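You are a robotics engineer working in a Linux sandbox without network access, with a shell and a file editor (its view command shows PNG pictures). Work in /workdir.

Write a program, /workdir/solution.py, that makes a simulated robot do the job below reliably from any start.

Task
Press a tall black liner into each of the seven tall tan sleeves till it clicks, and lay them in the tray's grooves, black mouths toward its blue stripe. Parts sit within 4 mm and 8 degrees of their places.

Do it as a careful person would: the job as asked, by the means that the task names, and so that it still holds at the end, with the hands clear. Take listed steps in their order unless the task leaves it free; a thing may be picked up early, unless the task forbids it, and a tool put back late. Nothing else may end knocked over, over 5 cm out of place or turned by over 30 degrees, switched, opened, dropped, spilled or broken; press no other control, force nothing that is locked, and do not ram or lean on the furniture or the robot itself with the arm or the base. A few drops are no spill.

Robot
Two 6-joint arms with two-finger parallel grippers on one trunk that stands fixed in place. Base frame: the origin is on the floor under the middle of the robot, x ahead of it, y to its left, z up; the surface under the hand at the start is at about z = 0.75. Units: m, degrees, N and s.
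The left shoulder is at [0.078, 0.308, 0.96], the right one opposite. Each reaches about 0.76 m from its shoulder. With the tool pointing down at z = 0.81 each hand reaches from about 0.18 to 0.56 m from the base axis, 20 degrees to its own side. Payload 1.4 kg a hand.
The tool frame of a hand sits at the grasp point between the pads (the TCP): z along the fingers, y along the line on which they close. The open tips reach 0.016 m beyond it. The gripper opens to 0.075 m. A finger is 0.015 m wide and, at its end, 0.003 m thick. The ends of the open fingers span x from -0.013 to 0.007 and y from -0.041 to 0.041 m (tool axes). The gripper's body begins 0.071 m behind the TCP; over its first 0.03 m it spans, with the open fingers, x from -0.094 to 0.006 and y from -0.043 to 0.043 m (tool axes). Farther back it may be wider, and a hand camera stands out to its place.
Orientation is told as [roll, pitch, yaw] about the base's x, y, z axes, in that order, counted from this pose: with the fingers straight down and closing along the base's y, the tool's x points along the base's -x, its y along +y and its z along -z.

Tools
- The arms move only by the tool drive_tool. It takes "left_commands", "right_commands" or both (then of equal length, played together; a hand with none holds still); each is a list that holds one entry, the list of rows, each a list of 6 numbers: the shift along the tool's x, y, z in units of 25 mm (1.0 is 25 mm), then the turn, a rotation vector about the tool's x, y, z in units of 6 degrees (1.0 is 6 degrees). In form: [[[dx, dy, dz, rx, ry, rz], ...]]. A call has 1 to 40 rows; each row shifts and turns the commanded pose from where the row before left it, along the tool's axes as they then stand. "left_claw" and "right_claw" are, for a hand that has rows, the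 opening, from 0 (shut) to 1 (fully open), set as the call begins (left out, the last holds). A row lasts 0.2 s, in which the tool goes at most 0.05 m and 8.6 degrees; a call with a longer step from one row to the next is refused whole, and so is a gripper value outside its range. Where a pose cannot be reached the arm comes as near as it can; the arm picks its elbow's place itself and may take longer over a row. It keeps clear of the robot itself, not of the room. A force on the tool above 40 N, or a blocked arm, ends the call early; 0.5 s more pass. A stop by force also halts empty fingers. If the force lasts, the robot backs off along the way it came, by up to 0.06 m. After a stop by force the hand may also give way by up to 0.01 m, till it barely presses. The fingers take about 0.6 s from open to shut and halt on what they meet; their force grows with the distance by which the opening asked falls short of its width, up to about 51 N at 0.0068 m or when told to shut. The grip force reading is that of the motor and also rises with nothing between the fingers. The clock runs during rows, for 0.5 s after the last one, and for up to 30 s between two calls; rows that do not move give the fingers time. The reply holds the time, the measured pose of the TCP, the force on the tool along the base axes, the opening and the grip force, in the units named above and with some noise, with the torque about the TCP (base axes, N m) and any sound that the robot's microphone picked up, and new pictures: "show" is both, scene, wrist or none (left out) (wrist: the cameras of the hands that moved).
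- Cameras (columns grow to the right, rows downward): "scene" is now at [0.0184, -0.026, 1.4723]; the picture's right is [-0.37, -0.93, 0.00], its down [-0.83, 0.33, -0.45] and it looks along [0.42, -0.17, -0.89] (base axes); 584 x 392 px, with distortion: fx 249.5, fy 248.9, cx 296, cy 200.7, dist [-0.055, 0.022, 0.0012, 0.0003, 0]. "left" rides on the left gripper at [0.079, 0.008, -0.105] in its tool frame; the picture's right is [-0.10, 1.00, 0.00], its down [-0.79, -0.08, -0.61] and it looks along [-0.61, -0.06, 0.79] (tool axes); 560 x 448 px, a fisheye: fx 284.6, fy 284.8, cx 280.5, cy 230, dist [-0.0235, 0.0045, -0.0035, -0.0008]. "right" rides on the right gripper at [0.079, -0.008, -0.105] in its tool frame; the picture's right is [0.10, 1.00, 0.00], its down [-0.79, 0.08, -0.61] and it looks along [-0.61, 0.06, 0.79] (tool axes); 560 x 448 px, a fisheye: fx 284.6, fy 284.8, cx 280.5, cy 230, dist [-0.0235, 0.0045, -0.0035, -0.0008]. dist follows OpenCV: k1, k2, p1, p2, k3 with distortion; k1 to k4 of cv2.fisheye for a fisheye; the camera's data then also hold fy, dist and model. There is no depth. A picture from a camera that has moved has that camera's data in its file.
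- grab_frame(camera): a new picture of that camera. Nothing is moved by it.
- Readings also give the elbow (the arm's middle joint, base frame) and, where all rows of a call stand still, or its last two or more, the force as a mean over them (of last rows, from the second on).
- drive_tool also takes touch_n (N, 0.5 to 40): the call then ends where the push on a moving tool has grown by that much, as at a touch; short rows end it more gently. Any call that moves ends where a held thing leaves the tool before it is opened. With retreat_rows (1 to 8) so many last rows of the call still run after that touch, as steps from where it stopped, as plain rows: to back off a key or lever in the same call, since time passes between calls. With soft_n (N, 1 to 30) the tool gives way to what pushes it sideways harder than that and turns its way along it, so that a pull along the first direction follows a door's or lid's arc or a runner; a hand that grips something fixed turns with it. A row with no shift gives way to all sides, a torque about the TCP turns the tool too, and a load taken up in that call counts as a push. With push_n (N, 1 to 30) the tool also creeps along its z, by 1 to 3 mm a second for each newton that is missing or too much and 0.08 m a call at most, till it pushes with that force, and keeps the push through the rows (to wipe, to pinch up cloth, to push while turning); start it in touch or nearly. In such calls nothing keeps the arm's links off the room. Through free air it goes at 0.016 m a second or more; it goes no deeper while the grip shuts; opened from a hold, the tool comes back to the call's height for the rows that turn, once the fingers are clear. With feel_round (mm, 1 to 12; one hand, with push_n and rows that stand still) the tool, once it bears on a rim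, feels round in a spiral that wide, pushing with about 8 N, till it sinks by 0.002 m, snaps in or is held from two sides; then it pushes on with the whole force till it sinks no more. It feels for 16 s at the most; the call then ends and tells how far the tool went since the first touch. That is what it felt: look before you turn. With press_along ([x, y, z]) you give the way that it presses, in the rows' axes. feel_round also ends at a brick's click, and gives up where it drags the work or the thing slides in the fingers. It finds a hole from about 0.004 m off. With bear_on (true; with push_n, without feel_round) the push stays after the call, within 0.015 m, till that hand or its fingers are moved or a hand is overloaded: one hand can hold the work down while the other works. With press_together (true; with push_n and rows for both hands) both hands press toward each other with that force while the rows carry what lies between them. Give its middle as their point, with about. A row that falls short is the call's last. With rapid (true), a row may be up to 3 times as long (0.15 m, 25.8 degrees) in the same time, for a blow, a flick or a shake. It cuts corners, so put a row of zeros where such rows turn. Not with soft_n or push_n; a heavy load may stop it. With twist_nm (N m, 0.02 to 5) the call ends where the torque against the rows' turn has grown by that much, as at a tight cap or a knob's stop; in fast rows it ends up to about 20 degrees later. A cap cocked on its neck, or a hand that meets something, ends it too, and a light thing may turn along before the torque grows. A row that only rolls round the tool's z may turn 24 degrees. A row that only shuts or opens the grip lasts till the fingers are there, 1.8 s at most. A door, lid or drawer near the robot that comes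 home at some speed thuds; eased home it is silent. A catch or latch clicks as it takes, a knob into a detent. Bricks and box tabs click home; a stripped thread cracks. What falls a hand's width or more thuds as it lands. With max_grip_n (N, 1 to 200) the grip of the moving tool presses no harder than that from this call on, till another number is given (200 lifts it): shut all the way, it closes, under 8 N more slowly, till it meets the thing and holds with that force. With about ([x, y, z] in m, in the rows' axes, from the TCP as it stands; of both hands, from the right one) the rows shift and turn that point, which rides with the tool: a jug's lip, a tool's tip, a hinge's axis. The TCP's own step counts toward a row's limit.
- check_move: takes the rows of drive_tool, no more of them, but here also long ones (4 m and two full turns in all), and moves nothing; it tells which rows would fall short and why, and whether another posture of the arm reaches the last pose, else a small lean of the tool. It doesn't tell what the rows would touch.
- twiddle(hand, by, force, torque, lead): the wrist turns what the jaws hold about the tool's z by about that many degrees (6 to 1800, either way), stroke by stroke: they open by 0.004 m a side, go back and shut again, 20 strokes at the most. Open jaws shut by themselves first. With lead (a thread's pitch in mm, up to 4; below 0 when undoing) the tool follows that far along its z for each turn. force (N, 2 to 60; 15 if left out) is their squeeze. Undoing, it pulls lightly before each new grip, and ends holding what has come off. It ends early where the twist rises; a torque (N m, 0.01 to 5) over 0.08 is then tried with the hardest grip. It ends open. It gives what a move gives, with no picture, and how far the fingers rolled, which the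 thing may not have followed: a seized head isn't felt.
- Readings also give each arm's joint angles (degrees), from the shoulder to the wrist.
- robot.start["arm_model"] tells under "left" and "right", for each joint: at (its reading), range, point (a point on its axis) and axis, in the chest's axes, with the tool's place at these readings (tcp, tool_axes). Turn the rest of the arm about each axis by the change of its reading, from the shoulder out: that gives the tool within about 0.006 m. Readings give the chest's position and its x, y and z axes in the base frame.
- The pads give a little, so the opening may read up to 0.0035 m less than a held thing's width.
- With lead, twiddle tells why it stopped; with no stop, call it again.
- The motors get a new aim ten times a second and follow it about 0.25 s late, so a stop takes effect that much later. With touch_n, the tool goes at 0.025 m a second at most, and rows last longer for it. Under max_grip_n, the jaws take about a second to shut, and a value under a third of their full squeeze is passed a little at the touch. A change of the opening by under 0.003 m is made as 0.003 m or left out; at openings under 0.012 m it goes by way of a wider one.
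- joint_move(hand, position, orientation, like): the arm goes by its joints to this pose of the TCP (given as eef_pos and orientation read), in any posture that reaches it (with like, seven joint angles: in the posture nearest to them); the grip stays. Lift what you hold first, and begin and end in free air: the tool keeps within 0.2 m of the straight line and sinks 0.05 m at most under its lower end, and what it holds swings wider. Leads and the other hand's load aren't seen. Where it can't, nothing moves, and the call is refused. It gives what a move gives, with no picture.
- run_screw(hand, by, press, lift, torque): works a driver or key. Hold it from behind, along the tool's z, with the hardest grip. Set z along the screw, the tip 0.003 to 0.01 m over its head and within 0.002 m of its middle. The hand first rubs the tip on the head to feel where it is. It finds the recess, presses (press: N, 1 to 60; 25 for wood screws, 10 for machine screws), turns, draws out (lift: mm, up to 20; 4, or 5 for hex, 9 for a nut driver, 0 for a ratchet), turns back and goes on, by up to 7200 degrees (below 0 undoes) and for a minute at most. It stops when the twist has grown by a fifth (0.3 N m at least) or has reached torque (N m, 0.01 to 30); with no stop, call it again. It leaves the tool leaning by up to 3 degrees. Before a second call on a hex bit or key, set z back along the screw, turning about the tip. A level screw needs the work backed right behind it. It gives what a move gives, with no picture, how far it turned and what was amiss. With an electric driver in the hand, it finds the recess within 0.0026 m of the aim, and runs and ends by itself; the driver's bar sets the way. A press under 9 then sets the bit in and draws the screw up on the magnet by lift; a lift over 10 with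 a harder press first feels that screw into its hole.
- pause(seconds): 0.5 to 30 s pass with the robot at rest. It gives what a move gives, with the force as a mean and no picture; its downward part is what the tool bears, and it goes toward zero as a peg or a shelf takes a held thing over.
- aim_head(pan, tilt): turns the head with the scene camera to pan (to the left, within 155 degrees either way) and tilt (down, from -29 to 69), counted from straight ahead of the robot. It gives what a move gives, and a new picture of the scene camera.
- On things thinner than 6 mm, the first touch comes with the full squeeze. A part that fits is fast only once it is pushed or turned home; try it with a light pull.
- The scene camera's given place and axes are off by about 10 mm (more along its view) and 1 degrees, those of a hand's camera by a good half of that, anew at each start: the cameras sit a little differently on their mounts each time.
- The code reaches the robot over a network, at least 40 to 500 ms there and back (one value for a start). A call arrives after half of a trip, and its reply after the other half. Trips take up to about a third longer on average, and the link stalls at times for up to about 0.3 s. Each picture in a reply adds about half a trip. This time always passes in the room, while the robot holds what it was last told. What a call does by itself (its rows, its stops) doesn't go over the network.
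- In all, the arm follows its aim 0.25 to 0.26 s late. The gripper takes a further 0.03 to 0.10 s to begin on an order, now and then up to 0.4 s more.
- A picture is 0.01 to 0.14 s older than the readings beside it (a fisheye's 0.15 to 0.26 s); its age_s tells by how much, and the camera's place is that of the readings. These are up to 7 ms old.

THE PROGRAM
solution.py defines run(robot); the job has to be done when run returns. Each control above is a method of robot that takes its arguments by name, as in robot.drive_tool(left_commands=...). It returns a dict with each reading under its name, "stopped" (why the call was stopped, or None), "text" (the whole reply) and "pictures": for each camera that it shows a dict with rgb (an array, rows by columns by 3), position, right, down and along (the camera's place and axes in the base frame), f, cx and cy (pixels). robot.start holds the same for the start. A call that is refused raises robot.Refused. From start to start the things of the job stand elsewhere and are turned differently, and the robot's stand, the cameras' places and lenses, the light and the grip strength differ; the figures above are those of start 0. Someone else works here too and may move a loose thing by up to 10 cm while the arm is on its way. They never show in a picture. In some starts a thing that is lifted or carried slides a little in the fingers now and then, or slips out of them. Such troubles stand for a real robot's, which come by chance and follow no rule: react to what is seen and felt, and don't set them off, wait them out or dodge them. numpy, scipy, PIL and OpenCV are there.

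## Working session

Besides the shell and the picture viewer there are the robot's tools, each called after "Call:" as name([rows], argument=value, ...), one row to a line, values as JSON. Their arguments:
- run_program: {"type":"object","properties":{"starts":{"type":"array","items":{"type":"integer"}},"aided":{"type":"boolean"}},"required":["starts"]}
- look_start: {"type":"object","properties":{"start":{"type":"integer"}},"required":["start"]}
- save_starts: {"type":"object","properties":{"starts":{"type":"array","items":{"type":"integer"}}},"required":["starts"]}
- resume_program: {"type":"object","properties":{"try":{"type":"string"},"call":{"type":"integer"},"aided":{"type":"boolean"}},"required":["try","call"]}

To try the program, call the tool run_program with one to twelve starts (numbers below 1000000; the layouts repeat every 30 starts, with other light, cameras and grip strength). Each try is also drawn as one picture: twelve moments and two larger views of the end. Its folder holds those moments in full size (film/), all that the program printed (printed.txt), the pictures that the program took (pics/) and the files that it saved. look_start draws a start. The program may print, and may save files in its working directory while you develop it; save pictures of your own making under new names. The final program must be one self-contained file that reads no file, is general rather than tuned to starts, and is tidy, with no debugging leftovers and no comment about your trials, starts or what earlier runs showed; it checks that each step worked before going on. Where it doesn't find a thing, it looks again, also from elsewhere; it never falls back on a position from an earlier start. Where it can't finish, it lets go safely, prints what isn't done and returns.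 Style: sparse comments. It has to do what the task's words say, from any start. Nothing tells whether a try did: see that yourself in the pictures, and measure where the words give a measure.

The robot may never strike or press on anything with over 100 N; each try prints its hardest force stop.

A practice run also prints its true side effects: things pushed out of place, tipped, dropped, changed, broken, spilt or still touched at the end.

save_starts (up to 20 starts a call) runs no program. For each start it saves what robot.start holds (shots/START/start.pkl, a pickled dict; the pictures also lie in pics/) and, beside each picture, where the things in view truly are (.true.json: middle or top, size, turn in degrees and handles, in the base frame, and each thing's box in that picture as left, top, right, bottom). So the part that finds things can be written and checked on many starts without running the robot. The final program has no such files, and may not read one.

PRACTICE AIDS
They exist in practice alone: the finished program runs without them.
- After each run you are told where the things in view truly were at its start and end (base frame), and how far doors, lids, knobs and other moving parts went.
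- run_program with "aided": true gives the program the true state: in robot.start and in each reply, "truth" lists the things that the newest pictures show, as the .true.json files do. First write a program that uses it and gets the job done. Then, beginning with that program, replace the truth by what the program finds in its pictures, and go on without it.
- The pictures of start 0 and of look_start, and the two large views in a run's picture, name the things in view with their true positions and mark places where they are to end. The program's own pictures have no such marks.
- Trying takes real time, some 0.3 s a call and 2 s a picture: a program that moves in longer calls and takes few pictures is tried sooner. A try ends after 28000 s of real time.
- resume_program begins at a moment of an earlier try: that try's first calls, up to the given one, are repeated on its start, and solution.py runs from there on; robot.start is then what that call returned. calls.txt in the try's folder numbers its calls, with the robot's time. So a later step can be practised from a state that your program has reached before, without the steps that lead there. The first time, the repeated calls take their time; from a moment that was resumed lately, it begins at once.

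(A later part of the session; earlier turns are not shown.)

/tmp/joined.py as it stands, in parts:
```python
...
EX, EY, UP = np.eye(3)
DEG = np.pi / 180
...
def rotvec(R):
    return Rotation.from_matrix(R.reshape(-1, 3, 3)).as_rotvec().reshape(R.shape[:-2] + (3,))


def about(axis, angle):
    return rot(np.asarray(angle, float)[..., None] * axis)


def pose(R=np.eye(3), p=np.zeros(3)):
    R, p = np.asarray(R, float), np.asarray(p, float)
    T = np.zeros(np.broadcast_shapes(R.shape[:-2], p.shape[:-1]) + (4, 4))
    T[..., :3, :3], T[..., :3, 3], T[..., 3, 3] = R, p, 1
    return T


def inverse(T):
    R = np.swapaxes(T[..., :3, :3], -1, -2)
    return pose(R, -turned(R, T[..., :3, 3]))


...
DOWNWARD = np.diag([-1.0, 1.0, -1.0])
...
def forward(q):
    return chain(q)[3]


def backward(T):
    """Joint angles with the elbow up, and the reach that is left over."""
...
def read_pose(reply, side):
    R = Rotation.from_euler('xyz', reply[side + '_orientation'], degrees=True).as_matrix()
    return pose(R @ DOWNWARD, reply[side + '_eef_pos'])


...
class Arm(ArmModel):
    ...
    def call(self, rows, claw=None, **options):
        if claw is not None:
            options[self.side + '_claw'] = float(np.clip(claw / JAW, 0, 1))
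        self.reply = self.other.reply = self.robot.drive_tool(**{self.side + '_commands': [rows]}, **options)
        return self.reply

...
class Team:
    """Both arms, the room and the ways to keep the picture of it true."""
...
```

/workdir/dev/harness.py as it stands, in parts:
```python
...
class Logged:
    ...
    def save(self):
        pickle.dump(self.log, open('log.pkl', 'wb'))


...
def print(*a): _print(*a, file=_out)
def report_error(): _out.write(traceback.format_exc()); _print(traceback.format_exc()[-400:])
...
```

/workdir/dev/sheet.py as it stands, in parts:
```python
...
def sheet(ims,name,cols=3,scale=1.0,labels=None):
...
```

```bash
cd /workdir; cat dev/harness.py dev/x1.py dev/x2.py dev/lib.py dev/crop.py dev/stiff.py mk.sh; ls runs
```

```text
# ---- dev only
import pickle, time, traceback, os
np.set_printoptions(suppress=True, precision=2, linewidth=200)


class Logged:
    def __init__(self, robot, first=0):
        self.r, self.start, self.Refused, self.n = robot, robot.start, robot.Refused, first
        self.log = [('start', {}, self.strip(robot.start))]
        self.truth = robot.start.get('truth')

    def strip(self, rep):
        return dict(rep, pictures={c: {k: v for k, v in p.items() if k != 'rgb'} for c, p in (rep.get('pictures') or {}).items()})

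    def __getattr__(self, name):
        def call(**k):
            self.n += 1
            rep = getattr(self.r, name)(**k)
            self.log.append((name, k, self.strip(rep)))
            if rep.get('pictures') and 'truth' in rep: self.truth = rep['truth']
            return rep
        return call

    def save(self):
        pickle.dump(self.log, open('log.pkl', 'wb'))


def dump(team):
    P = lambda p: p and (p.shape.name, {k: v for k, v in vars(p).items() if k != 'shape'})
    C, room = team.calibration, team.room
    return dict(arms=[(a.errors, a.nominal_mount, a.slack, P(a.held), a.shoulder) for a in team.arms], C=(C.mean, C.covariance, C.latest),
                where=[f.where for f in [*room.fixtures, room.dish]], parts=[P(p) for p in room.parts], mat=room.mat, clutter=room.clutter,
                rng=team.rng.bit_generator.state)


def restore(team, d):
    def P(x):
        if not x: return None
        p = Part(globals()[x[0].upper()], x[1]['centre'], x[1]['axis']); vars(p).update(x[1]); return p
    for a, (e, m, s, h, sh) in zip(team.arms, d['arms']): a.errors, a.nominal_mount, a.slack, a.held, a.shoulder = e, m, s, P(h), sh
    C, room = team.calibration, team.room
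    C.mean, C.covariance, C.latest = d['C']
    for f, w in zip([*room.fixtures, room.dish], d['where']): f.where = w
    room.parts, room.mat, room.clutter = [P(p) for p in d['parts']], d['mat'], d['clutter']
    team.rng.bit_generator.state = d['rng']


def checkpoint(team, L):
    pickle.dump(dump(team), open(f'state{L.n}.pkl', 'wb'))
    print('checkpoint', L.n, 'clock', team.right.reply['clock'])


_out = open('out.txt', 'w', buffering=1)
_print = print
def print(*a): _print(*a, file=_out)
def report_error(): _out.write(traceback.format_exc()); _print(traceback.format_exc()[-400:])
def fmt(x): return np.round(x, 2)


def run(robot):
    L = Logged(robot)
    try:
        team = Team(L); C = team.calibration
        views = team.calibrate()
        for v in views:
            print(v.arm.side, (v.joints / DEG).round(), {C.fixtures.index(f): np.round(r, 2).tolist() for f, r in C.mark(v, 2, C.known()).items()}, v.slack / DEG)
        for a in team.arms: print(a.errors * np.r_[[1e3] * 3, [1 / DEG] * 9, [1e3] * 3, [1 / DEG] * 7])
        room = team.room
        room.find_dish(views); room.seek(views); room.chart(views)
        print([f.where * [1e3, 1e3, 1 / DEG] for f in [*room.fixtures, room.dish]])
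        for p in room.parts: print('  ', p.shape.name, p.centre * 1e3, p.axis, round(p.sureness, 2))
        checkpoint(team, L)
    except Exception:
        traceback.print_exc()
    L.save()
    print('.' * 1600)


def choose(team, arm, part, target, grips, gap=0.012, skip2=()):
    opening = 2 * part.shape.waist + gap
    A, B = stances(part, grips), stances(target, grips)
    a, b = arm.appraise(A, opening, (part,)), arm.appraise(B, opening - 0.004, skip2 + (part,))
    total = a.min(1) + b.min(1)
    print('plan', fmt(a.min(1)), fmt(b.min(1)))
    g = np.argmin(total)
    return grips[g], A[g, a[g].argmin()], opening, total[g]


def to_target(team, arm, target, skip=(), hover=HOVER):
    B = stances(target, grip_of(arm.held))
    b = arm.appraise(B, arm.opening() + 0.008, skip)
    print('place cost', b.min())
    T = B[b.argmin()]
    team.travel(arm, arm.joints_for(shifted(T, hover * UP))[0], pace=0.7, look=True)
    return T


def tell(L, team, what):
    for t in L.truth:
        if norm(np.array(t['centre'][:2]) - [0.43, -0.09]) < 0.03: print('   truth', what, t['name'], t['centre'], 'tilt', t['tilt'], t['foot_top_z'])


def run(robot):
    L = Logged(robot, 19)
    try:
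        L.start = pickle.load(open('/workdir/shots/0/start.pkl', 'rb'))
        team = Hands(L); restore(team, pickle.load(open('/workdir/runs/010_start0/state19.pkl', 'rb')))
        for a in team.arms: a.reply = dict(robot.start, pictures={})
        room = team.room
        for p in room.parts:
            if p.axis[2] < -.9: p.axis = -p.axis
        arm = team.left
        part = min((p for p in room.parts if p.shape is SLEEVE), key=lambda p: norm(p.centre[:2] - [.43, 0.01]))
        target = Part(SLEEVE, np.r_[room.nest.where[:2], SEAT + 0.029], UP)
        grips = np.array([grip(a, f, 0.008) for a in (0, 15, 30) for f in (-1, 1)])
        g, T, opening, cost = choose(team, arm, part, target, grips)
        team.pick(arm, part, g, T, opening)
        T = to_target(team, arm, target, hover=0.03)
        for k in range(2):
            view = team.look(arm)
            print('over nest', team.see_held(arm, view), arm.held.centre * 1e3, arm.held.axis, view.slack / DEG, len(view.marks))
            target.centre[:2] = room.nest.where[:2]
            T = nearest_stance(target, grip_of(arm.held), T)
            arm.settle(shifted(T, 0.015 * UP), 0.0007, pace=0.3)
            print('off', arm.off(shifted(T, 0.015 * UP)) * 1e3)
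        for dz in (0.01, 0.006, 0.003, 0.001, -0.001, -0.003):
            arm.line(shifted(T, dz * UP), pace=0.2, rest=1)
            print(dz, arm.off(T) * 1e3, arm.reply['left_ft_force'])
        team.look(arm); tell(L, team, 'seated')
        arm.call(rest_rows(1), claw=0.034)
        arm.line(shifted(T, 0.06 * UP), rest=2, show='wrist')
        view = team.look(arm); tell(L, team, 'released')
        print(target.fit([view], room.hider(), FREE), target.centre * 1e3, target.axis, room.nest.where)
        room.parts.append(target)
        team.park(arm)
        checkpoint(team, L)
    except Exception:
        report_error()
    L.save()
import sys,pickle,glob,time,json
src=''.join(open(f).read() for f in sorted(glob.glob('/workdir/src/m*.py')))
open('/tmp/joined.py','w').write(src)
exec(compile(src,'/tmp/joined.py','exec'))
np.set_printoptions(suppress=True,precision=2,linewidth=200)
from sheet import sheet
def truth(s):
    th=[]
    for c in ['scene','right','left']:
        for t in json.load(open(f'/workdir/shots/{s}/pics/000_{c}.true.json'))['things']:
            if not any(u['name']==t['name'] and u['centre']==t['centre'] for u in th): th.append(t)
    return th
import sys,glob,cv2,numpy as np
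from sheet import sheet
# usage: crop.py run "n1 n2" x y w h scale cols gain
run=sys.argv[1]; ns=sys.argv[2].split(); x,y,w,h=map(int,sys.argv[3:7]); sc=float(sys.argv[7]); cols=int(sys.argv[8]); g=float(sys.argv[9]) if len(sys.argv)>9 else 1
ims=[];lab=[]
for n in ns:
    for f in sorted(glob.glob(f'/workdir/runs/{run}*/pics/{int(n):03d}_[lr]*.png')):
        im=cv2.imread(f)[::-1,::-1,::-1][y:y+h,x:x+w]; ims.append(np.clip(255*(im/255.)**(1/g),0,255).astype(np.uint8)); lab.append(f.split('/')[-1][:-4])
sheet(ims,'a',cols,sc,lab)
from lib import *
def jac(q):
    T=forward(q+np.vstack([np.zeros(6),1e-6*np.eye(6)]))
    return np.c_[(T[1:,:3,3]-T[0,:3,3]),rotvec(T[1:,:3,:3]@T[0,:3,:3].T)].T/1e-6
def replay(logs,side):
    log=[]
    for f,n in logs: 
        l=pickle.load(open(f'/workdir/runs/{f}/log.pkl','rb')); log+=l[:n+1] if not log else l[1:n+1]
    sh=pose(p=[.06,.3 if side=='left' else -.3,.96]); cmd=read_pose(log[0][2],side); out=[]
    for i,(n,k,r) in enumerate(log[1:],1):
        if side+'_commands' in k and n=='drive_tool':
            for row in np.array(k[side+'_commands'][0]): cmd=cmd@pose(rot(row[3:]*6*DEG),row[:3]*.025)
            m=read_pose(r,side); q=backward(inverse(sh)@m)[0]; qc=backward(inverse(sh)@cmd)[0]
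            tau=jac(q).T@np.r_[r[side+'_ft_force'],r[side+'_moment']]
            out.append((i,(cmd[:3,3]-m[:3,3])*1e3,(qc-q)/DEG,tau,r[side+'_ft_force'],r['stopped']))
    return out
if __name__=='__main__':
    for o in replay([('010_start0',99),('011_start0',99)],'left'): print(*o)
#!/bin/sh
cd /workdir; cat src/m*.py dev/harness.py dev/$1.py > solution.py; python -m py_compile solution.py
002_start1
004_start0
005_start0
005_start30
006_start0
007_start0
008_start0
009_start0
010_start0
010_start1
011_start0
```

View /workdir/start0/pics/000_scene.png

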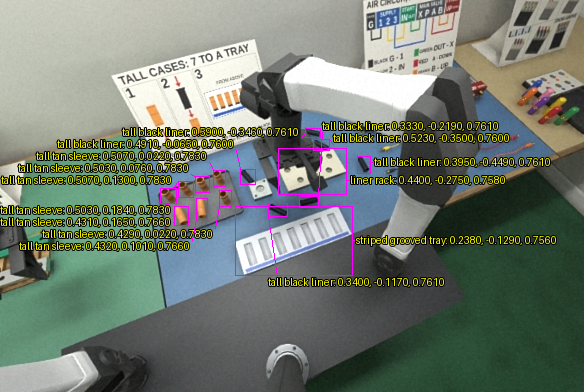

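```bash
cd /workdir; python - <<'E'
import json
for t in json.load(open('shots/0/pics/000_scene.true.json'))['things']: print(t)
print({k:v for k,v in json.load(open('shots/0/pics/000_scene.true.json')).items() if k!='things'})
E
ls runs/011_start0 runs/011_start0/pics; cat runs/011_start0/out.txt; cat runs/011_start0/calls.txt | tail -30 | cut -c1-200; cat dev/sheet.py
```

```text
{'name': 'striped grooved tray', 'centre': [0.238, -0.129, 0.756], 'size': [0.33, 0.1, 0.012], 'yaw': -91.0, 'tilt': 0, 'foot_top_z': [0.75, 0.762], 'box': [235, 206, 352, 275]}
{'name': 'tall tan sleeve', 'centre': [0.503, 0.184, 0.783], 'size': [0.023, 0.023, 0.058], 'yaw': -89.0, 'tilt': 0, 'foot_top_z': [0.754, 0.812], 'box': [160, 188, 176, 203]}
{'name': 'tall tan sleeve', 'centre': [0.507, 0.13, 0.783], 'size': [0.023, 0.023, 0.058], 'yaw': -89.0, 'tilt': 0, 'foot_top_z': [0.754, 0.812], 'box': [178, 181, 193, 197]}
{'name': 'tall tan sleeve', 'centre': [0.503, 0.076, 0.783], 'size': [0.023, 0.023, 0.058], 'yaw': -89.0, 'tilt': 0, 'foot_top_z': [0.754, 0.812], 'box': [195, 176, 209, 192]}
{'name': 'tall tan sleeve', 'centre': [0.507, 0.022, 0.783], 'size': [0.023, 0.023, 0.058], 'yaw': -89.0, 'tilt': 0, 'foot_top_z': [0.754, 0.812], 'box': [213, 170, 225, 186]}
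{'name': 'tall tan sleeve', 'centre': [0.429, 0.022, 0.783], 'size': [0.023, 0.023, 0.058], 'yaw': -89.0, 'tilt': 0, 'foot_top_z': [0.754, 0.812], 'box': [219, 190, 231, 206]}
{'name': 'tall tan sleeve', 'centre': [0.431, 0.165, 0.766], 'size': [0.023, 0.023, 0.058], 'yaw': -80.0, 'tilt': 90, 'foot_top_z': [0.754, 0.777], 'box': [174, 206, 188, 225]}
{'name': 'tall tan sleeve', 'centre': [0.432, 0.101, 0.766], 'size': [0.023, 0.023, 0.058], 'yaw': -95.0, 'tilt': 90, 'foot_top_z': [0.754, 0.777], 'box': [196, 198, 207, 219]}
{'name': 'tall black liner', 'centre': [0.491, -0.065, 0.76], 'size': [0.023, 0.023, 0.055], 'yaw': -79.0, 'tilt': 88, 'foot_top_z': [0.745, 0.775], 'box': [240, 169, 255, 184]}
{'name': 'tall black liner', 'centre': [0.34, -0.117, 0.761], 'size': [0.023, 0.023, 0.055], 'yaw': -140.0, 'tilt': 88, 'foot_top_z': [0.748, 0.773], 'box': [268, 203, 287, 216]}
{'name': 'tall black liner', 'centre': [0.523, -0.35, 0.76], 'size': [0.023, 0.023, 0.055], 'yaw': -53.0, 'tilt': 88, 'foot_top_z': [0.745, 0.775], 'box': [313, 139, 329, 150]}
{'name': 'tall black liner', 'centre': [0.59, -0.346, 0.761], 'size': [0.023, 0.023, 0.055], 'yaw': -127.0, 'tilt': 88, 'foot_top_z': [0.748, 0.773], 'box': [305, 128, 320, 137]}
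{'name': 'tall black liner', 'centre': [0.333, -0.219, 0.761], 'size': [0.023, 0.023, 0.055], 'yaw': -95.0, 'tilt': 88, 'foot_top_z': [0.748, 0.773], 'box': [299, 196, 318, 207]}
{'name': 'tall black liner', 'centre': [0.522, -0.139, 0.761], 'size': [0.023, 0.023, 0.055], 'yaw': -167.0, 'tilt': 88, 'foot_top_z': [0.748, 0.773]}
{'name': 'tall black liner', 'centre': [0.395, -0.449, 0.761], 'size': [0.023, 0.023, 0.055], 'yaw': -4.0, 'tilt': 88, 'foot_top_z': [0.748, 0.773], 'box': [357, 156, 370, 173]}
{'name': 'liner rack', 'centre': [0.44, -0.275, 0.758], 'size': [0.208, 0.104, 0.016], 'yaw': -90.0, 'tilt': 0, 'foot_top_z': [0.75, 0.766], 'box': [278, 148, 346, 194]}
{'time_s': 0.0}
runs/011_start0:
calls.txt
film
film.png
log.pkl
out.txt
pics
printed.txt
solution.py
state48.pkl

runs/011_start0/pics:
028_left.json
028_left.png
030_left.json
030_left.png
040_left.json
040_left.png
041_left.json
041_left.png
048_left.json
048_left.png
061_left.json
061_left.png
063_left.json
063_left.png
plan [0.06 0.06 0.01 0.05 0.   0.04] [ inf  inf  inf 0.38 0.02 0.26]
pre (np.float64(1.0), np.float64(1.0)) [-0.66  2.32 -0.15] [-0.12 -0.01 -0.01  0.06 -0.01 -0.07] 3
at [-0.26  0.01  0.44] [-0.5, -0.7, 0.0]
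closed 0.0232 21.2 [ 0.11 -0.38  1.55]
held [ 5.92 -0.06 20.91] [-0.5   0.   -0.87]
in hand (np.float64(0.6923076923076923), np.float64(0.9444444444444444)) [ 4.8   0.1  21.87] [-0.51 -0.   -0.86] 0.0232
place cost 0.025711078962646204
over nest (np.float64(0.6923076923076923), np.float64(0.9444444444444444)) [ 4.47  0.13 22.08] [-0.51 -0.   -0.86] [ 0.03  0.04  0.01 -0.03 -0.01 -0.06] 3
off [-0.25 -0.11  0.83]
over nest (np.float64(0.6923076923076923), np.float64(0.9444444444444444)) [ 4.55  0.09 22.1 ] [-0.52 -0.   -0.85] [ 0.    0.05  0.02 -0.06  0.01 -0.  ] 3
off [-0.45  1.11 -0.56]
0.01 [  0.42   0.3  -13.99] [0.4, 0.8, 0.5]
0.006 [ -0.34   0.28 -10.05] [-3.6, 2.6, 0.6]
0.003 [-0.4   0.12 -9.73] [-0.3, 1.1, 4.7]
0.001 [-0.31  0.41 -9.47] [-3.2, 3.9, 6.6]
-0.001 [-0.58  1.41 -9.3 ] [-6.9, 7.8, 8.7]
-0.003 [-13.12  12.96  -8.22] [-3.1, 2.2, 10.3]
   truth seated tall tan sleeve [0.443, -0.104, 0.797] tilt 0 [0.768, 0.826]
   truth released tall tan sleeve [0.443, -0.104, 0.797] tilt 0 [0.768, 0.826]
(np.float64(0.7307692307692307), np.float64(0.631578947368421)) [ 441.19 -110.7   784.9 ] [ 0.02 -0.02  1.  ] [ 0.43 -0.1  -3.17]
checkpoint 48 clock 129.8
19 78.4 s drive_tool
20 83.4 s drive_tool
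21 85.2 s drive_tool
22 86.3 s drive_tool
23 87.5 s drive_tool
24 88.7 s drive_tool
25 90.3 s drive_tool
26 91.5 s drive_tool
27 93.2 s drive_tool
28 95.2 s drive_tool
29 98.0 s drive_tool
30 99.8 s drive_tool
31 101.0 s drive_tool
32 102.2 s drive_tool
33 103.3 s drive_tool
34 104.5 s drive_tool
35 105.8 s drive_tool
36 107.0 s drive_tool
37 108.1 s drive_tool
38 109.3 s drive_tool
39 110.8 s drive_tool
40 112.1 s drive_tool
41 113.5 s drive_tool
42 114.9 s drive_tool
43 116.5 s drive_tool
44 118.6 s drive_tool
45 119.8 s drive_tool
46 121.2 s drive_tool
47 123.8 s drive_tool
48 129.8 s drive_tool
import pickle,sys,numpy as np,cv2
def pics(run):
    log=pickle.load(open(f'/workdir/runs/{run}/log.pkl','rb'))
    out=[]
    for i,(n,k,r) in enumerate(log):
        for c,p in (r.get('pictures') or {}).items(): out.append((i,c,p))
    return out
def sheet(ims,name,cols=3,scale=1.0,labels=None):
    ims=[cv2.resize(np.ascontiguousarray(i),None,fx=scale,fy=scale,interpolation=cv2.INTER_CUBIC if scale>1 else cv2.INTER_AREA) for i in ims]
    h=max(i.shape[0] for i in ims); w=max(i.shape[1] for i in ims)
    rows=(len(ims)+cols-1)//cols
    W=np.zeros((rows*h,cols*w,3),np.uint8)
    for k,i in enumerate(ims):
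        if i.ndim==2: i=np.dstack([i]*3)
        i=i.copy()
        if labels: cv2.putText(i,str(labels[k]),(4,16),0,0.55,(255,255,0),2)
        W[k//cols*h:k//cols*h+i.shape[0],k%cols*w:k%cols*w+i.shape[1]]=i
    cv2.imwrite(f'/workdir/view/{name}.png',W[...,::-1])
```

```bash
cd /workdir/dev; python - <<'E'
from lib import *
ims=[]
for s in (0,3,5,9):
    im=cv2.imread(f'/workdir/shots/{s}/pics/000_scene.png')[...,::-1]; ims.append(im[20:220,80:400])
sheet(ims,'a',2,2.2,list('0359'))
E
```

```text
(no output)
```

View /workdir/view/a.png

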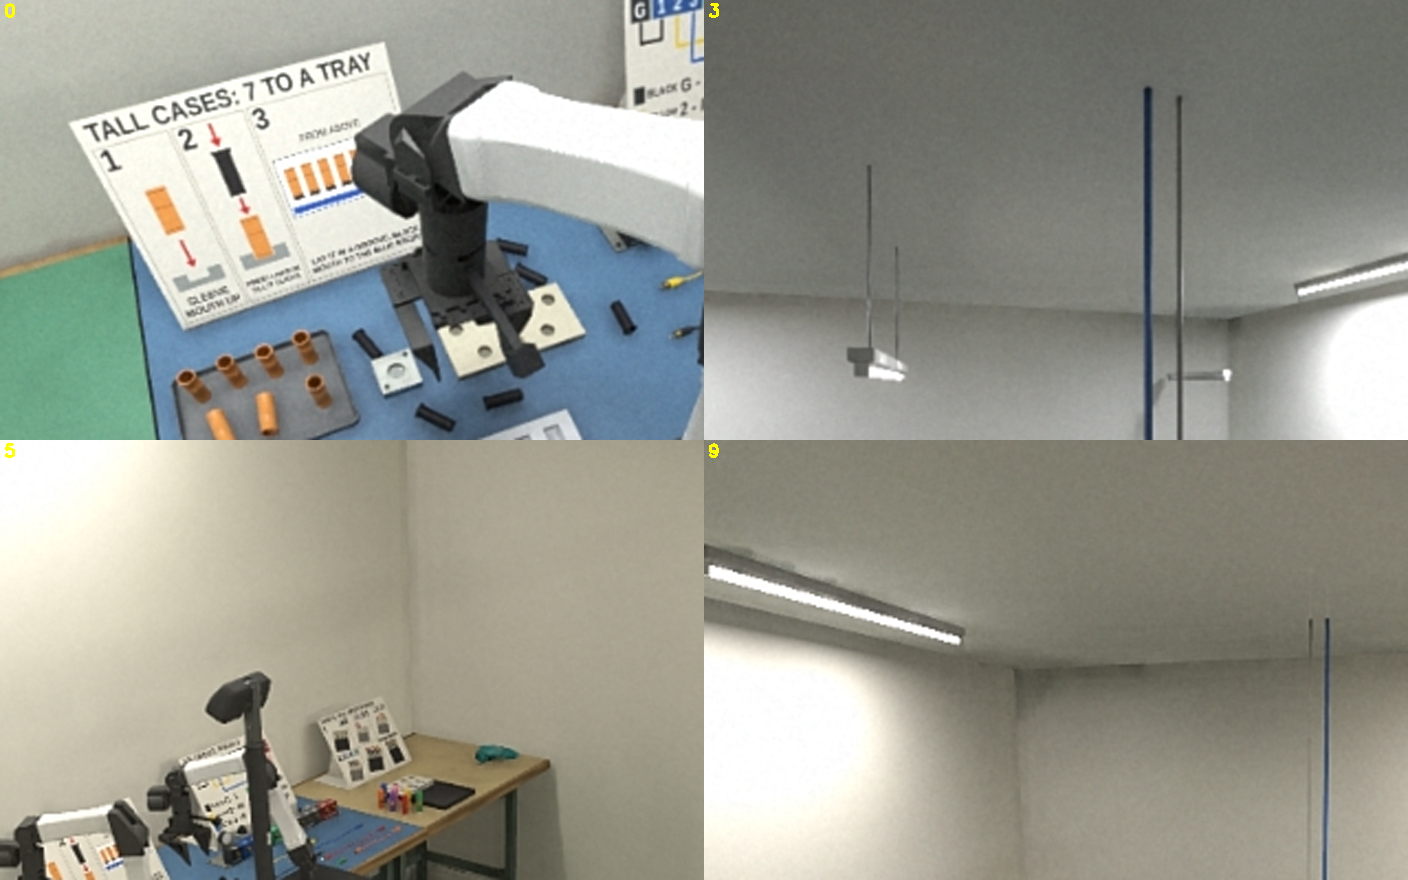

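```bash
cd /workdir/dev; python stiff.py | cut -c1-220; python - <<'E'
import pickle
l=pickle.load(open('/workdir/runs/011_start0/log.pkl','rb'))
print(l[4][2]['text'])
print(l[4][2].keys())
E
```

```text
1 [-0.11  0.25  2.36] [ 0.28 -0.39 -0.2  -0.01 -0.25 -0.2 ] [-0.12  0.2   0.21 -0.04 -0.07  0.01] [0.3, -0.3, -1.0] None
12 [ 0.47 -0.86  1.02] [-0.06  0.04 -0.19 -0.07 -0.08  0.02] [0.1  0.04 0.36 0.31 0.05 0.07] [-0.8, 1.0, -0.6] None
13 [-0.61  0.36 -0.09] [ 0.19 -0.03  0.23  0.14 -0.33 -0.08] [-0.19 -0.01  0.12  0.05  0.02  0.06] [-0.5, -0.3, -0.3] None
14 [0.73 2.32 2.27] [ 0.48  0.32 -0.56  0.48 -0.49  0.19] [-0.06 -0.05  0.15  0.1   0.05  0.04] [-0.7, -0.3, -0.2] None
15 [ 1.54 -2.52 -1.02] [-0.23  0.59 -0.62 -0.21 -0.04  0.14] [-0.36  0.13  0.64  0.51 -0.12  0.12] [-2.8, 0.8, -0.8] None
16 [-0.87  1.81 -0.49] [ 0.5   0.28 -0.16  0.49  0.06  0.8 ] [-0.5   0.34  0.92  0.28  0.21  0.08] [-0.9, -1.9, -2.7] None
17 [ 0.37 -1.38 -0.41] [-0.19  0.01  0.13 -0.28  0.03  0.39] [ 0.26  0.32  0.8   0.8   0.01 -0.01] [-2.5, 1.9, -1.5] None
18 [-1.08 -1.49 -2.14] [-0.09  0.23  0.09 -0.13 -0.35  0.04] [-0.03 -0.19 -0.17 -0.08  0.02 -0.01] [0.1, -0.3, 0.5] None
19 [-1.63  2.72 -0.34] [-0.18 -0.25  0.19  0.53  0.43 -0.07] [-0.03 -0.13 -0.26 -0.08 -0.08 -0.01] [0.1, -0.2, 0.8] None
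20 [ 1.13 -1.27 -1.33] [ 0.08  0.25 -0.   -0.5  -0.41  0.15] [-0.05  0.4   0.55  0.33 -0.   -0.05] [-0.9, 0.5, -0.5] None
21 [-1.73  1.27 -3.64] [ 0.17  0.24  0.45 -0.27 -0.43  0.08] [-0.24 -0.47 -0.34 -0.07 -0.07 -0.02] [-0.1, -0.6, 1.1] None
22 [-0.22  1.33 -1.15] [ 0.28  0.14  0.04  0.09 -0.42 -0.02] [-0.18 -0.5  -0.55 -0.24 -0.07 -0.01] [0.5, -0.9, 0.9] None
23 [0.73 0.29 0.3 ] [ 0.12 -0.03  0.01 -0.09 -0.13  0.09] [-0.21  0.46  0.97  0.63 -0.04 -0.07] [-2.3, 1.1, -0.2] None
24 [ 1.15 -0.15  1.47] [ 0.02 -0.17 -0.02 -0.1   0.08  0.23] [-0.23 -0.03 -0.26 -0.2  -0.09 -0.01] [0.5, -1.0, -0.2] None
25 [-0.84  1.08 -2.15] [ 0.03  0.07  0.41 -0.31  0.02  0.3 ] [0.14 0.11 0.05 0.02 0.05 0.02] [0.3, 0.2, -0.2] None
26 [-1.16  1.14 -1.67] [-0.02  0.09  0.19  0.04  0.16  0.05] [-0.37  0.08  0.09  0.08 -0.1  -0.06] [-0.5, -0.7, 0.0] None
27 [-0.76  0.74 -0.57] [-0.    0.03  0.02  0.22  0.05  0.14] [ 0.05 -0.01  0.01  0.03  0.02  0.04] [0.1, 0.2, 0.1] None
28 [ 1.32 -0.22  5.52] [ 0.04 -0.46 -0.54  0.7   0.07  0.03] [0.   0.74 0.63 0.2  0.05 0.01] [-0.5, 0.4, -1.6] None
29 [-0.55 -1.04 -1.29] [-0.17  0.07  0.2  -0.39  0.26 -0.36] [0.51 0.12 0.7  0.62 0.13 0.02] [-1.3, 2.7, 0.4] None
30 [-1.04 -0.35 -3.4 ] [-0.13  0.31  0.19 -0.34  0.11 -0.16] [ 0.25 -0.21 -0.26 -0.13  0.02  0.01] [0.8, -0.1, 0.3] None
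31 [-0.67 -0.34 -1.91] [-0.07  0.14  0.19 -0.28 -0.04  0.1 ] [ 0.26 -0.    0.32  0.3   0.08  0.04] [-0.6, 1.4, 0.4] None
32 [-0.61 -0.54 -0.52] [-0.05 -0.03  0.2  -0.25 -0.14  0.08] [-0.31 -0.36 -0.23 -0.06 -0.09 -0.01] [-0.4, -0.4, 0.7] None
33 [-0.84 -0.63  0.27] [-0.04 -0.22  0.4  -0.37 -0.23  0.04] [0.29 0.5  0.77 0.48 0.09 0.01] [-1.1, 1.9, -0.5] None
34 [-0.84 -0.63  0.27] [-0.04 -0.22  0.4  -0.37 -0.23  0.04] [-0.58  0.6   0.87  0.55 -0.23 -0.12] [-2.4, 0.8, -0.6] None
35 [-1.3  -0.69  2.77] [-0.08 -0.84  1.06 -0.83 -0.2  -0.08] [-0.19 -0.38 -0.66 -0.43 -0.04  0.02] [1.1, -1.6, 0.3] None
36 [-0.87 -1.22  3.48] [-0.1  -0.83  0.91 -0.81 -0.18 -0.07] [-0.12 -0.7  -1.11 -0.72  0.02  0.03] [1.9, -2.3, 0.6] None
37 [-0.33 -1.67  4.19] [-0.1  -0.83  0.77 -0.79 -0.17 -0.04] [ 0.18 -0.24 -0.46 -0.32  0.08  0.05] [1.2, -0.7, 0.1] None
38 [-0.89 -0.52  3.71] [-0.06 -0.74  0.61 -0.32 -0.16 -0.02] [ 0.16 -0.16 -1.09 -0.91  0.06  0.06] [3.3, -2.9, -0.8] None
39 [-0.54 -0.27 -0.23] [-0.01 -0.16  0.4  -0.4  -0.17 -0.01] [ 0.4  -0.19 -0.04  0.06  0.12  0.08] [0.4, 0.8, 0.5] None
40 [-0.9  -0.06 -4.19] [-0.02  0.42  0.17 -0.36 -0.18  0.05] [-0.42  0.31  1.19  0.95 -0.14 -0.04] [-3.6, 2.6, 0.6] None
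41 [ -1.41  -0.04 -10.87] [-0.06  1.26  0.12 -0.75 -0.18  0.08] [ 0.28 -2.27 -1.17 -0.15  0.07  0.02] [-0.3, 1.1, 4.7] None
42 [ -1.86   0.41 -19.37] [-0.06  2.15  0.45 -1.67 -0.17  0.05] [ 0.26 -2.68 -0.49  0.63  0.04 -0.05] [-3.2, 3.9, 6.6] None
43 [ -2.67   1.78 -29.67] [ 0.01  3.14  0.98 -2.8  -0.27  0.09] [ 0.28 -2.98  0.56  1.7   0.09 -0.03] [-6.9, 7.8, 8.7] None
44 [-16.58  15.11 -40.06] [-0.11  3.35  1.58  0.82 -0.08  0.03] [-0.33 -4.86 -2.15 -0.07 -0.06 -0.04] [-3.1, 2.2, 10.3] None
45 [-16.58  15.11 -39.96] [-0.11  3.34  1.58  0.84 -0.08  0.03] [-0.18 -4.08 -1.5   0.2   0.01 -0.03] [-3.4, 2.9, 9.0] None
46 [ -7.78   6.01 -10.66] [-0.1   0.6   0.85  0.68 -0.19  0.1 ] [ 0.01 -2.39 -1.41 -0.41  0.06 -0.01] [-0.2, 0.1, 4.5] None
47 [ 1.3  -0.94  6.55] [ 0.05 -0.48 -0.54  0.51 -0.09  0.05] [ 0.26  0.44  0.23 -0.01  0.08  0.02] [0.4, 0.3, -1.0] None
48 [-1.75  0.35 -0.3 ] [ 0.28 -0.06  0.08  0.26 -0.1   0.27] [-0.05  0.06 -0.08 -0.18 -0.02 -0.04] [0.7, -0.1, -0.2] None
clock: 87.5
left_eef_pos: [0.4322, 0.033, 0.8198]
left_orientation: [-0.4, -27.3, -73.1]
left_ft_force: [-2.3, 1.1, -0.2]
left_moment: [0.04, 0.0, -0.01]
left_opening: 0.034
left_gripper_force: 0.1
left_joint angles: [32.5, 36.9, 0.0, 93.8, 28.2, 72.4, -37.4]
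left_elbow: [0.2101, 0.204, 1.1709]
right_eef_pos: [0.269, -0.397, 1.0506]
right_orientation: [-0.3, -15.3, -25.0]
right_ft_force: [0.6, -0.1, 0.6]
right_moment: [0.01, -0.03, -0.04]
right_opening: 0.055
right_gripper_force: 0.0
right_joint angles: [-24.6, -11.2, 0.0, 97.6, 78.3, 90.4, 0.4]
right_elbow: [0.032, -0.2871, 1.219]
left joints allow a turn about the tool's z of: [80.0, -160.0]
chest position: [0.0001, 0.0, 0.96]
chest axes: [[1.0, 0.0, 0.0], [0.0, 1.0, 0.0], [0.0, 0.0, 1.0]]
head pan, tilt: [-22.0, 63.4]
dict_keys(['stopped', 'text', 'clock', 'left_eef_pos', 'left_orientation', 'left_ft_force', 'left_moment', 'left_opening', 'left_gripper_force', 'left_joint angles', 'left_elbow', 'right_eef_pos', 'right_orientation', 'right_ft_force', 'right_moment', 'right_opening', 'right_gripper_force', 'right_joint angles', 'right_elbow', "left joints allow a turn about the tool's z of", 'chest position', 'chest axes', 'head pan, tilt', 'truth', 'pictures'])
```

```bash
cd /workdir/dev; python crop.py 011 "40 41 61 63" 180 130 200 200 3.2 2 1.0
```

```text
(no output)
```

View /workdir/view/a.png

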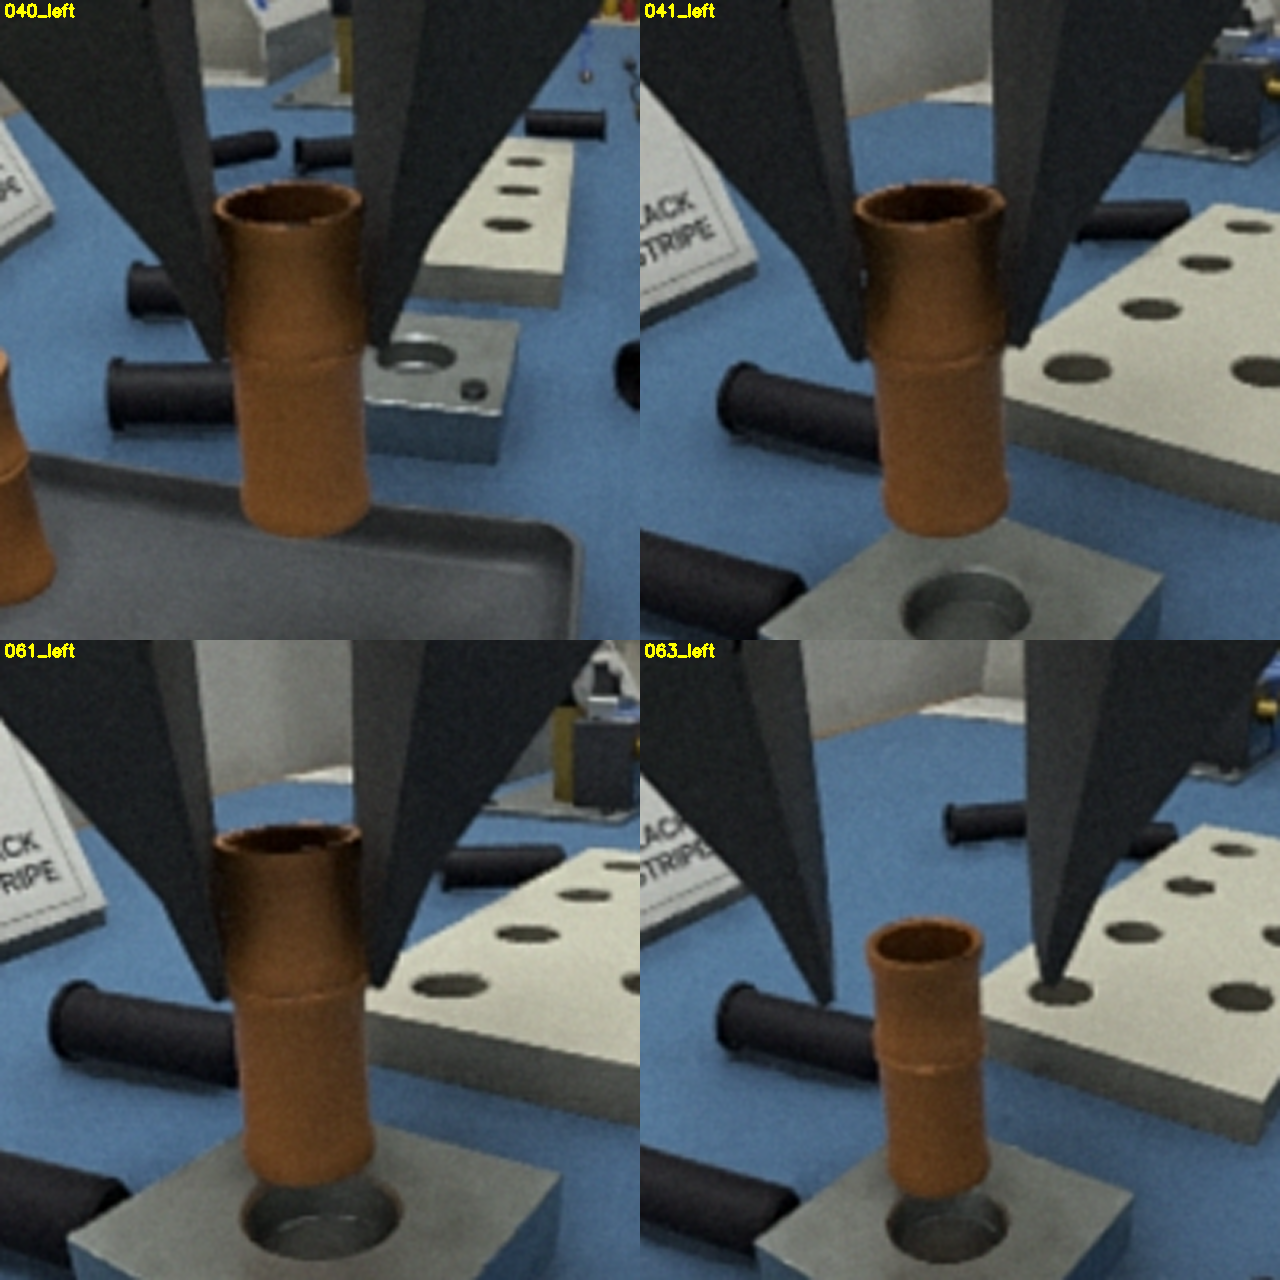

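```bash
cd /workdir; cat > dev/x3.py <<'E'


def run(robot):
    L = Logged(robot)
    try:
        team = Team(L)
        arm = team.right
        cmd = [read_pose(arm.reply, 'right')]
        def go(qs, **k):
            poses = arm.shoulder @ forward(np.array(qs))
            steps = inverse(np.concatenate([cmd[-1:], poses[:-1]])) @ poses
            arm.call(np.c_[steps[:, :3, 3] / 0.025, rotvec(steps[:, :3, :3]) / (6 * DEG)].tolist(), **k)
            cmd.append(poses[-1])
            q = backward(inverse(arm.shoulder) @ read_pose(arm.reply, 'right'))[0]
            return q
        T = pose(about(UP, 25 * DEG) @ about(EY, -30 * DEG) @ DOWNWARD, [0.43, -0.1, 0.90])
        q0 = backward(inverse(arm.shoulder) @ T)[0]
        print(q0 / DEG)
        qs = backward(inverse(arm.shoulder) @ cmd[0])[0]
        q = go(qs + (q0 - qs) * np.linspace(0, 1, 16)[1:, None])
        print('start', (q - q0) / DEG)
        for k in range(3): print('rest', (go([q0] * 3) - q0) / DEG)
        for d in np.r_[0.2:1.7:0.2, 1.4:-1.7:-0.2, -1.4:0.1:0.2]:
            print('tri', round(d, 1), (go([q0 + d * DEG]) - q0) / DEG)
        rng = np.random.default_rng(1)
        last = np.zeros(6)
        for size, n in [(2, 1), (2, 1), (2, 4), (2, 4), (2, 10), (2, 10), (1, 1), (1, 1), (1, 4), (1, 4), (4, 4), (4, 4), (4, 12), (4, 12)]:
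            s = np.where(last > 0, -1, 1) * size * DEG * np.array([1, 1, -1, 1, 1, 1]) * np.where(last[0] > 0, 1, 1)
            s = (-1 if last[0] > 0 else 1) * size * DEG * np.array([1, 1, -1, 1, 1, 1])
            q = go(q0 + last + s * np.linspace(0, 1, n + 1)[1:, None])
            last = last + s
            print('step', size, n, s[0] > 0, (q - q0 - last) / DEG, (go([q0 + last] * 2) - q0 - last) / DEG)
        for k in range(8):
            d = rng.normal(0, 1, 6) * DEG
            wig = np.array([1.5, -1.2, 0.9, -0.6, 0.3, 0])[:, None] * DEG * np.array([1, 1, -1, 1, 1, 1])
            q = go(np.repeat(q0 + d + wig, 1 + k % 2, 0))
            print('wiggle', k % 2, (q - q0 - d) / DEG)
    except Exception:
        report_error()
    L.save()
E
./mk.sh x3
```

```text
(no output)
```

Call:
run_program(starts=[0], aided=true)

```text
start 0: the program ran to its end; ended at 94 s after 70 calls; force stops 0; side effects: none; picture: runs/012_start0/film.png
truly, at the start (base frame, m): striped grooved tray middle [0.238, -0.129, 0.756], turned -91.0 degrees; tall tan sleeve middle [0.503, 0.184, 0.783], turned -89.0 degrees; tall tan sleeve middle [0.507, 0.13, 0.783], turned -89.0 degrees; tall tan sleeve middle [0.503, 0.076, 0.783], turned -89.0 degrees; tall tan sleeve middle [0.507, 0.022, 0.783], turned -89.0 degrees; tall tan sleeve middle [0.429, 0.022, 0.783], turned -89.0 degrees; tall tan sleeve middle [0.431, 0.165, 0.766], turned -80.0 degrees; tall tan sleeve middle [0.432, 0.101, 0.766], turned -95.0 degrees; tall black liner middle [0.491, -0.065, 0.76], turned -79.0 degrees; tall black liner middle [0.34, -0.117, 0.761], turned -140.0 degrees; tall black liner middle [0.523, -0.35, 0.76], turned -53.0 degrees; tall black liner middle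 [0.59, -0.346, 0.761], turned -127.0 degrees; tall black liner middle [0.333, -0.219, 0.761], turned -95.0 degrees; tall black liner middle [0.522, -0.139, 0.761], turned -167.0 degrees; tall black liner middle [0.395, -0.449, 0.761], turned -4.0 degrees; liner rack middle [0.44, -0.275, 0.758], turned -90.0 degrees
truly, at the end (base frame, m): striped grooved tray middle [0.238, -0.129, 0.756], turned -91.0 degrees; tall tan sleeve middle [0.503, 0.184, 0.783], turned -89.0 degrees; tall tan sleeve middle [0.507, 0.13, 0.783], turned -89.0 degrees; tall tan sleeve middle [0.503, 0.076, 0.783], turned -89.0 degrees; tall tan sleeve middle [0.507, 0.022, 0.783], turned -89.0 degrees; tall tan sleeve middle [0.429, 0.022, 0.783], turned -89.0 degrees; tall tan sleeve middle [0.431, 0.165, 0.766], turned -80.0 degrees; tall tan sleeve middle [0.432, 0.101, 0.766], turned -95.0 degrees; tall black liner middle [0.491, -0.065, 0.76], turned -79.0 degrees; tall black liner middle [0.34, -0.117, 0.761], turned -140.0 degrees; tall black liner middle [0.523, -0.35, 0.76], turned -53.0 degrees; tall black liner middle [0.59, -0.346, 0.761], turned -127.0 degrees; tall black liner middle [0.333, -0.219, 0.761], turned -95.0 degrees; tall black liner middle [0.522, -0.139, 0.761], turned -167.0 degrees; tall black liner middle [0.395, -0.449, 0.761], turned -4.0 degrees; liner rack middle [0.44, -0.275, 0.758], turned -90.0 degrees
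~~~~~~~~~~~~~~~~~~~~~^^^^^^^^^^^^^^^^^^^^^^^^^^^^^^^^^^^^^^^^^^^^^^^^
  File "solution.py", line 1258, in call
    rep = getattr(self.r, name)(**k)
           ~~~~~~~~~~~~^^
Refused: row 1 steps farther than a row can; nothing moved
```

```bash
cd /workdir; cat $(ls -d runs/* | tail -1)/out.txt
```

```text
[28.82 17.61 14.98 27.47 -1.9   3.3 ]
start [-0.23 -0.34 -0.    0.13  0.25  0.4 ]
rest [-0.18 -0.27 -0.06  0.21  0.23  0.27]
rest [-0.18 -0.26 -0.05  0.19  0.23  0.27]
rest [-0.18 -0.26 -0.05  0.19  0.23  0.27]
tri 0.2 [-0.08 -0.14  0.35  0.07  0.31  0.2 ]
tri 0.4 [ 0.21 -0.02  0.69  0.02  0.34  0.2 ]
tri 0.6 [0.38 0.27 0.75 0.36 0.4  0.55]
tri 0.8 [0.57 0.57 0.7  0.6  0.64 0.56]
tri 1.0 [0.96 0.65 1.18 0.63 0.7  0.93]
tri 1.2 [1.17 0.73 1.32 0.9  0.89 1.05]
tri 1.4 [1.45 0.97 1.52 1.03 0.96 1.41]
tri 1.6 [1.47 1.17 1.57 1.34 1.36 1.54]
tri 1.4 [1.41 1.31 1.56 1.32 1.35 1.58]
tri 1.2 [1.23 1.41 1.1  1.59 1.28 1.51]
tri 1.0 [1.19 1.32 1.09 1.31 1.18 1.  ]
tri 0.8 [0.98 1.21 0.74 1.28 1.   0.89]
tri 0.6 [0.82 0.9  0.59 0.87 0.76 0.8 ]
tri 0.4 [0.57 0.8  0.37 0.79 0.69 0.3 ]
tri 0.2 [0.39 0.74 0.01 0.73 0.45 0.3 ]
tri 0.0 [ 0.15  0.58 -0.31  0.62  0.18 -0.02]
tri -0.2 [ 0.    0.37 -0.48  0.52 -0.13 -0.07]
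tri -0.4 [-0.39 -0.04 -0.45  0.1  -0.03 -0.18]
tri -0.6 [-0.56 -0.43 -0.3  -0.47 -0.18 -0.52]
tri -0.8 [-0.73 -0.48 -0.65 -0.57 -0.31 -0.85]
tri -1.0 [-0.74 -0.46 -0.96 -0.55 -0.92 -0.86]
tri -1.2 [-1.06 -0.72 -0.97 -0.99 -0.83 -1.07]
tri -1.4 [-1.14 -0.94 -1.02 -1.11 -1.29 -1.31]
tri -1.6 [-1.4  -1.18 -1.29 -1.49 -1.48 -1.39]
tri -1.4 [-1.33 -1.2  -1.35 -1.31 -1.42 -1.33]
tri -1.2 [-1.23 -1.24 -1.23 -1.39 -1.28 -1.24]
tri -1.0 [-1.1  -1.08 -1.14 -1.05 -1.17 -1.2 ]
tri -0.8 [-0.89 -1.01 -0.89 -0.97 -1.07 -1.01]
tri -0.6 [-0.78 -0.86 -0.78 -0.72 -1.02 -0.74]
tri -0.4 [-0.44 -0.75 -0.37 -0.65 -0.81 -0.69]
tri -0.2 [-0.29 -0.56 -0.26 -0.46 -0.52 -0.46]
tri -0.0 [-0.05 -0.34 -0.12 -0.22 -0.42 -0.06]
step 2 1 True [-0.23 -0.36  0.52 -0.41 -0.23 -0.38] [-0.25 -0.34  0.44 -0.36 -0.22 -0.4 ]
step 2 1 False [ 0.03  0.46 -0.18  0.31  0.37  0.13] [-0.01  0.41 -0.15  0.32  0.34  0.19]
step 2 4 True [-0.25 -0.35  0.31 -0.19 -0.47 -0.31] [-0.13 -0.34  0.29 -0.19 -0.43 -0.38]
step 2 4 False [ 0.09  0.37 -0.18  0.29  0.34  0.35] [ 0.1   0.37 -0.13  0.24  0.33  0.36]
step 2 10 True [-0.05 -0.35  0.44 -0.52 -0.58 -0.14] [-0.09 -0.36  0.45 -0.54 -0.46 -0.18]
step 2 10 False [ 0.33  0.37 -0.03  0.16  0.21  0.04] [ 0.17  0.38  0.02  0.09  0.24 -0.01]
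step 1 1 True [-0.11 -0.37  0.52 -0.39 -0.49 -0.2 ] [-0.12 -0.39  0.52 -0.37 -0.48 -0.21]
step 1 1 False [ 0.25  0.45  0.02  0.01  0.25 -0.03] [ 0.27  0.45  0.05 -0.01  0.24 -0.01]
step 1 4 True [-0.16 -0.35  0.46 -0.45 -0.32 -0.33] [-0.16 -0.41  0.54 -0.59 -0.23 -0.34]
step 1 4 False [ 0.11  0.22 -0.06  0.12  0.36 -0.07] [ 0.12  0.2  -0.04  0.11  0.36 -0.06]
step 4 4 True [-0.33 -0.32  0.59 -0.57 -0.07 -0.38] [-0.28 -0.4   0.69 -0.69 -0.2  -0.35]
step 4 4 False [ 0.24  0.61 -0.46  0.45  0.17  0.31] [ 0.25  0.6  -0.43  0.43  0.06  0.33]
step 4 12 True [-0.26 -0.4   0.61 -0.64 -0.1  -0.15] [-0.24 -0.38  0.55 -0.58 -0.17 -0.22]
step 4 12 False [ 0.26  0.66 -0.47  0.51  0.06  0.34] [ 0.27  0.64 -0.44  0.5   0.06  0.35]
wiggle 0 [ 0.    0.3  -0.34  0.23  0.13 -0.14]
wiggle 1 [-0.23 -0.08 -0.24  0.37  0.19 -0.21]
wiggle 0 [-0.09  0.1  -0.01  0.05  0.18 -0.08]
wiggle 1 [-0.11  0.22 -0.22  0.31  0.19 -0.14]
wiggle 0 [-0.06  0.28 -0.05 -0.08  0.18 -0.02]
Traceback (most recent call last):
  File "solution.py", line 1333, in run
    q = go(np.repeat(q0 + d + wig, 1 + k % 2, 0))
  File "solution.py", line 1309, in go
    arm.call(np.c_[steps[:, :3, 3] / 0.025, rotvec(steps[:, :3, :3]) / (6 * DEG)].tolist(), **k)
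    ~~~~~~~~^^^^^^^^^^^^^^^^^^^^^^^^^^^^^^^^^^^^^^^^^^^^^^^^^^^^^^^^^^^^^^^^^^^^^^^^^^^^^^^^^^^^
  File "solution.py", line 993, in call
    self.reply = self.other.reply = self.robot.drive_tool(**{self.side + '_commands': [rows]}, **options)
                                    ~~~~~~~~~~~~~~~~~~~~~^^^^^^^^^^^^^^^^^^^^^^^^^^^^^^^^^^^^^^^^^^^^^^^^
  File "solution.py", line 1258, in call
    rep = getattr(self.r, name)(**k)
Refused: row 1 steps farther than a row can; nothing moved
```

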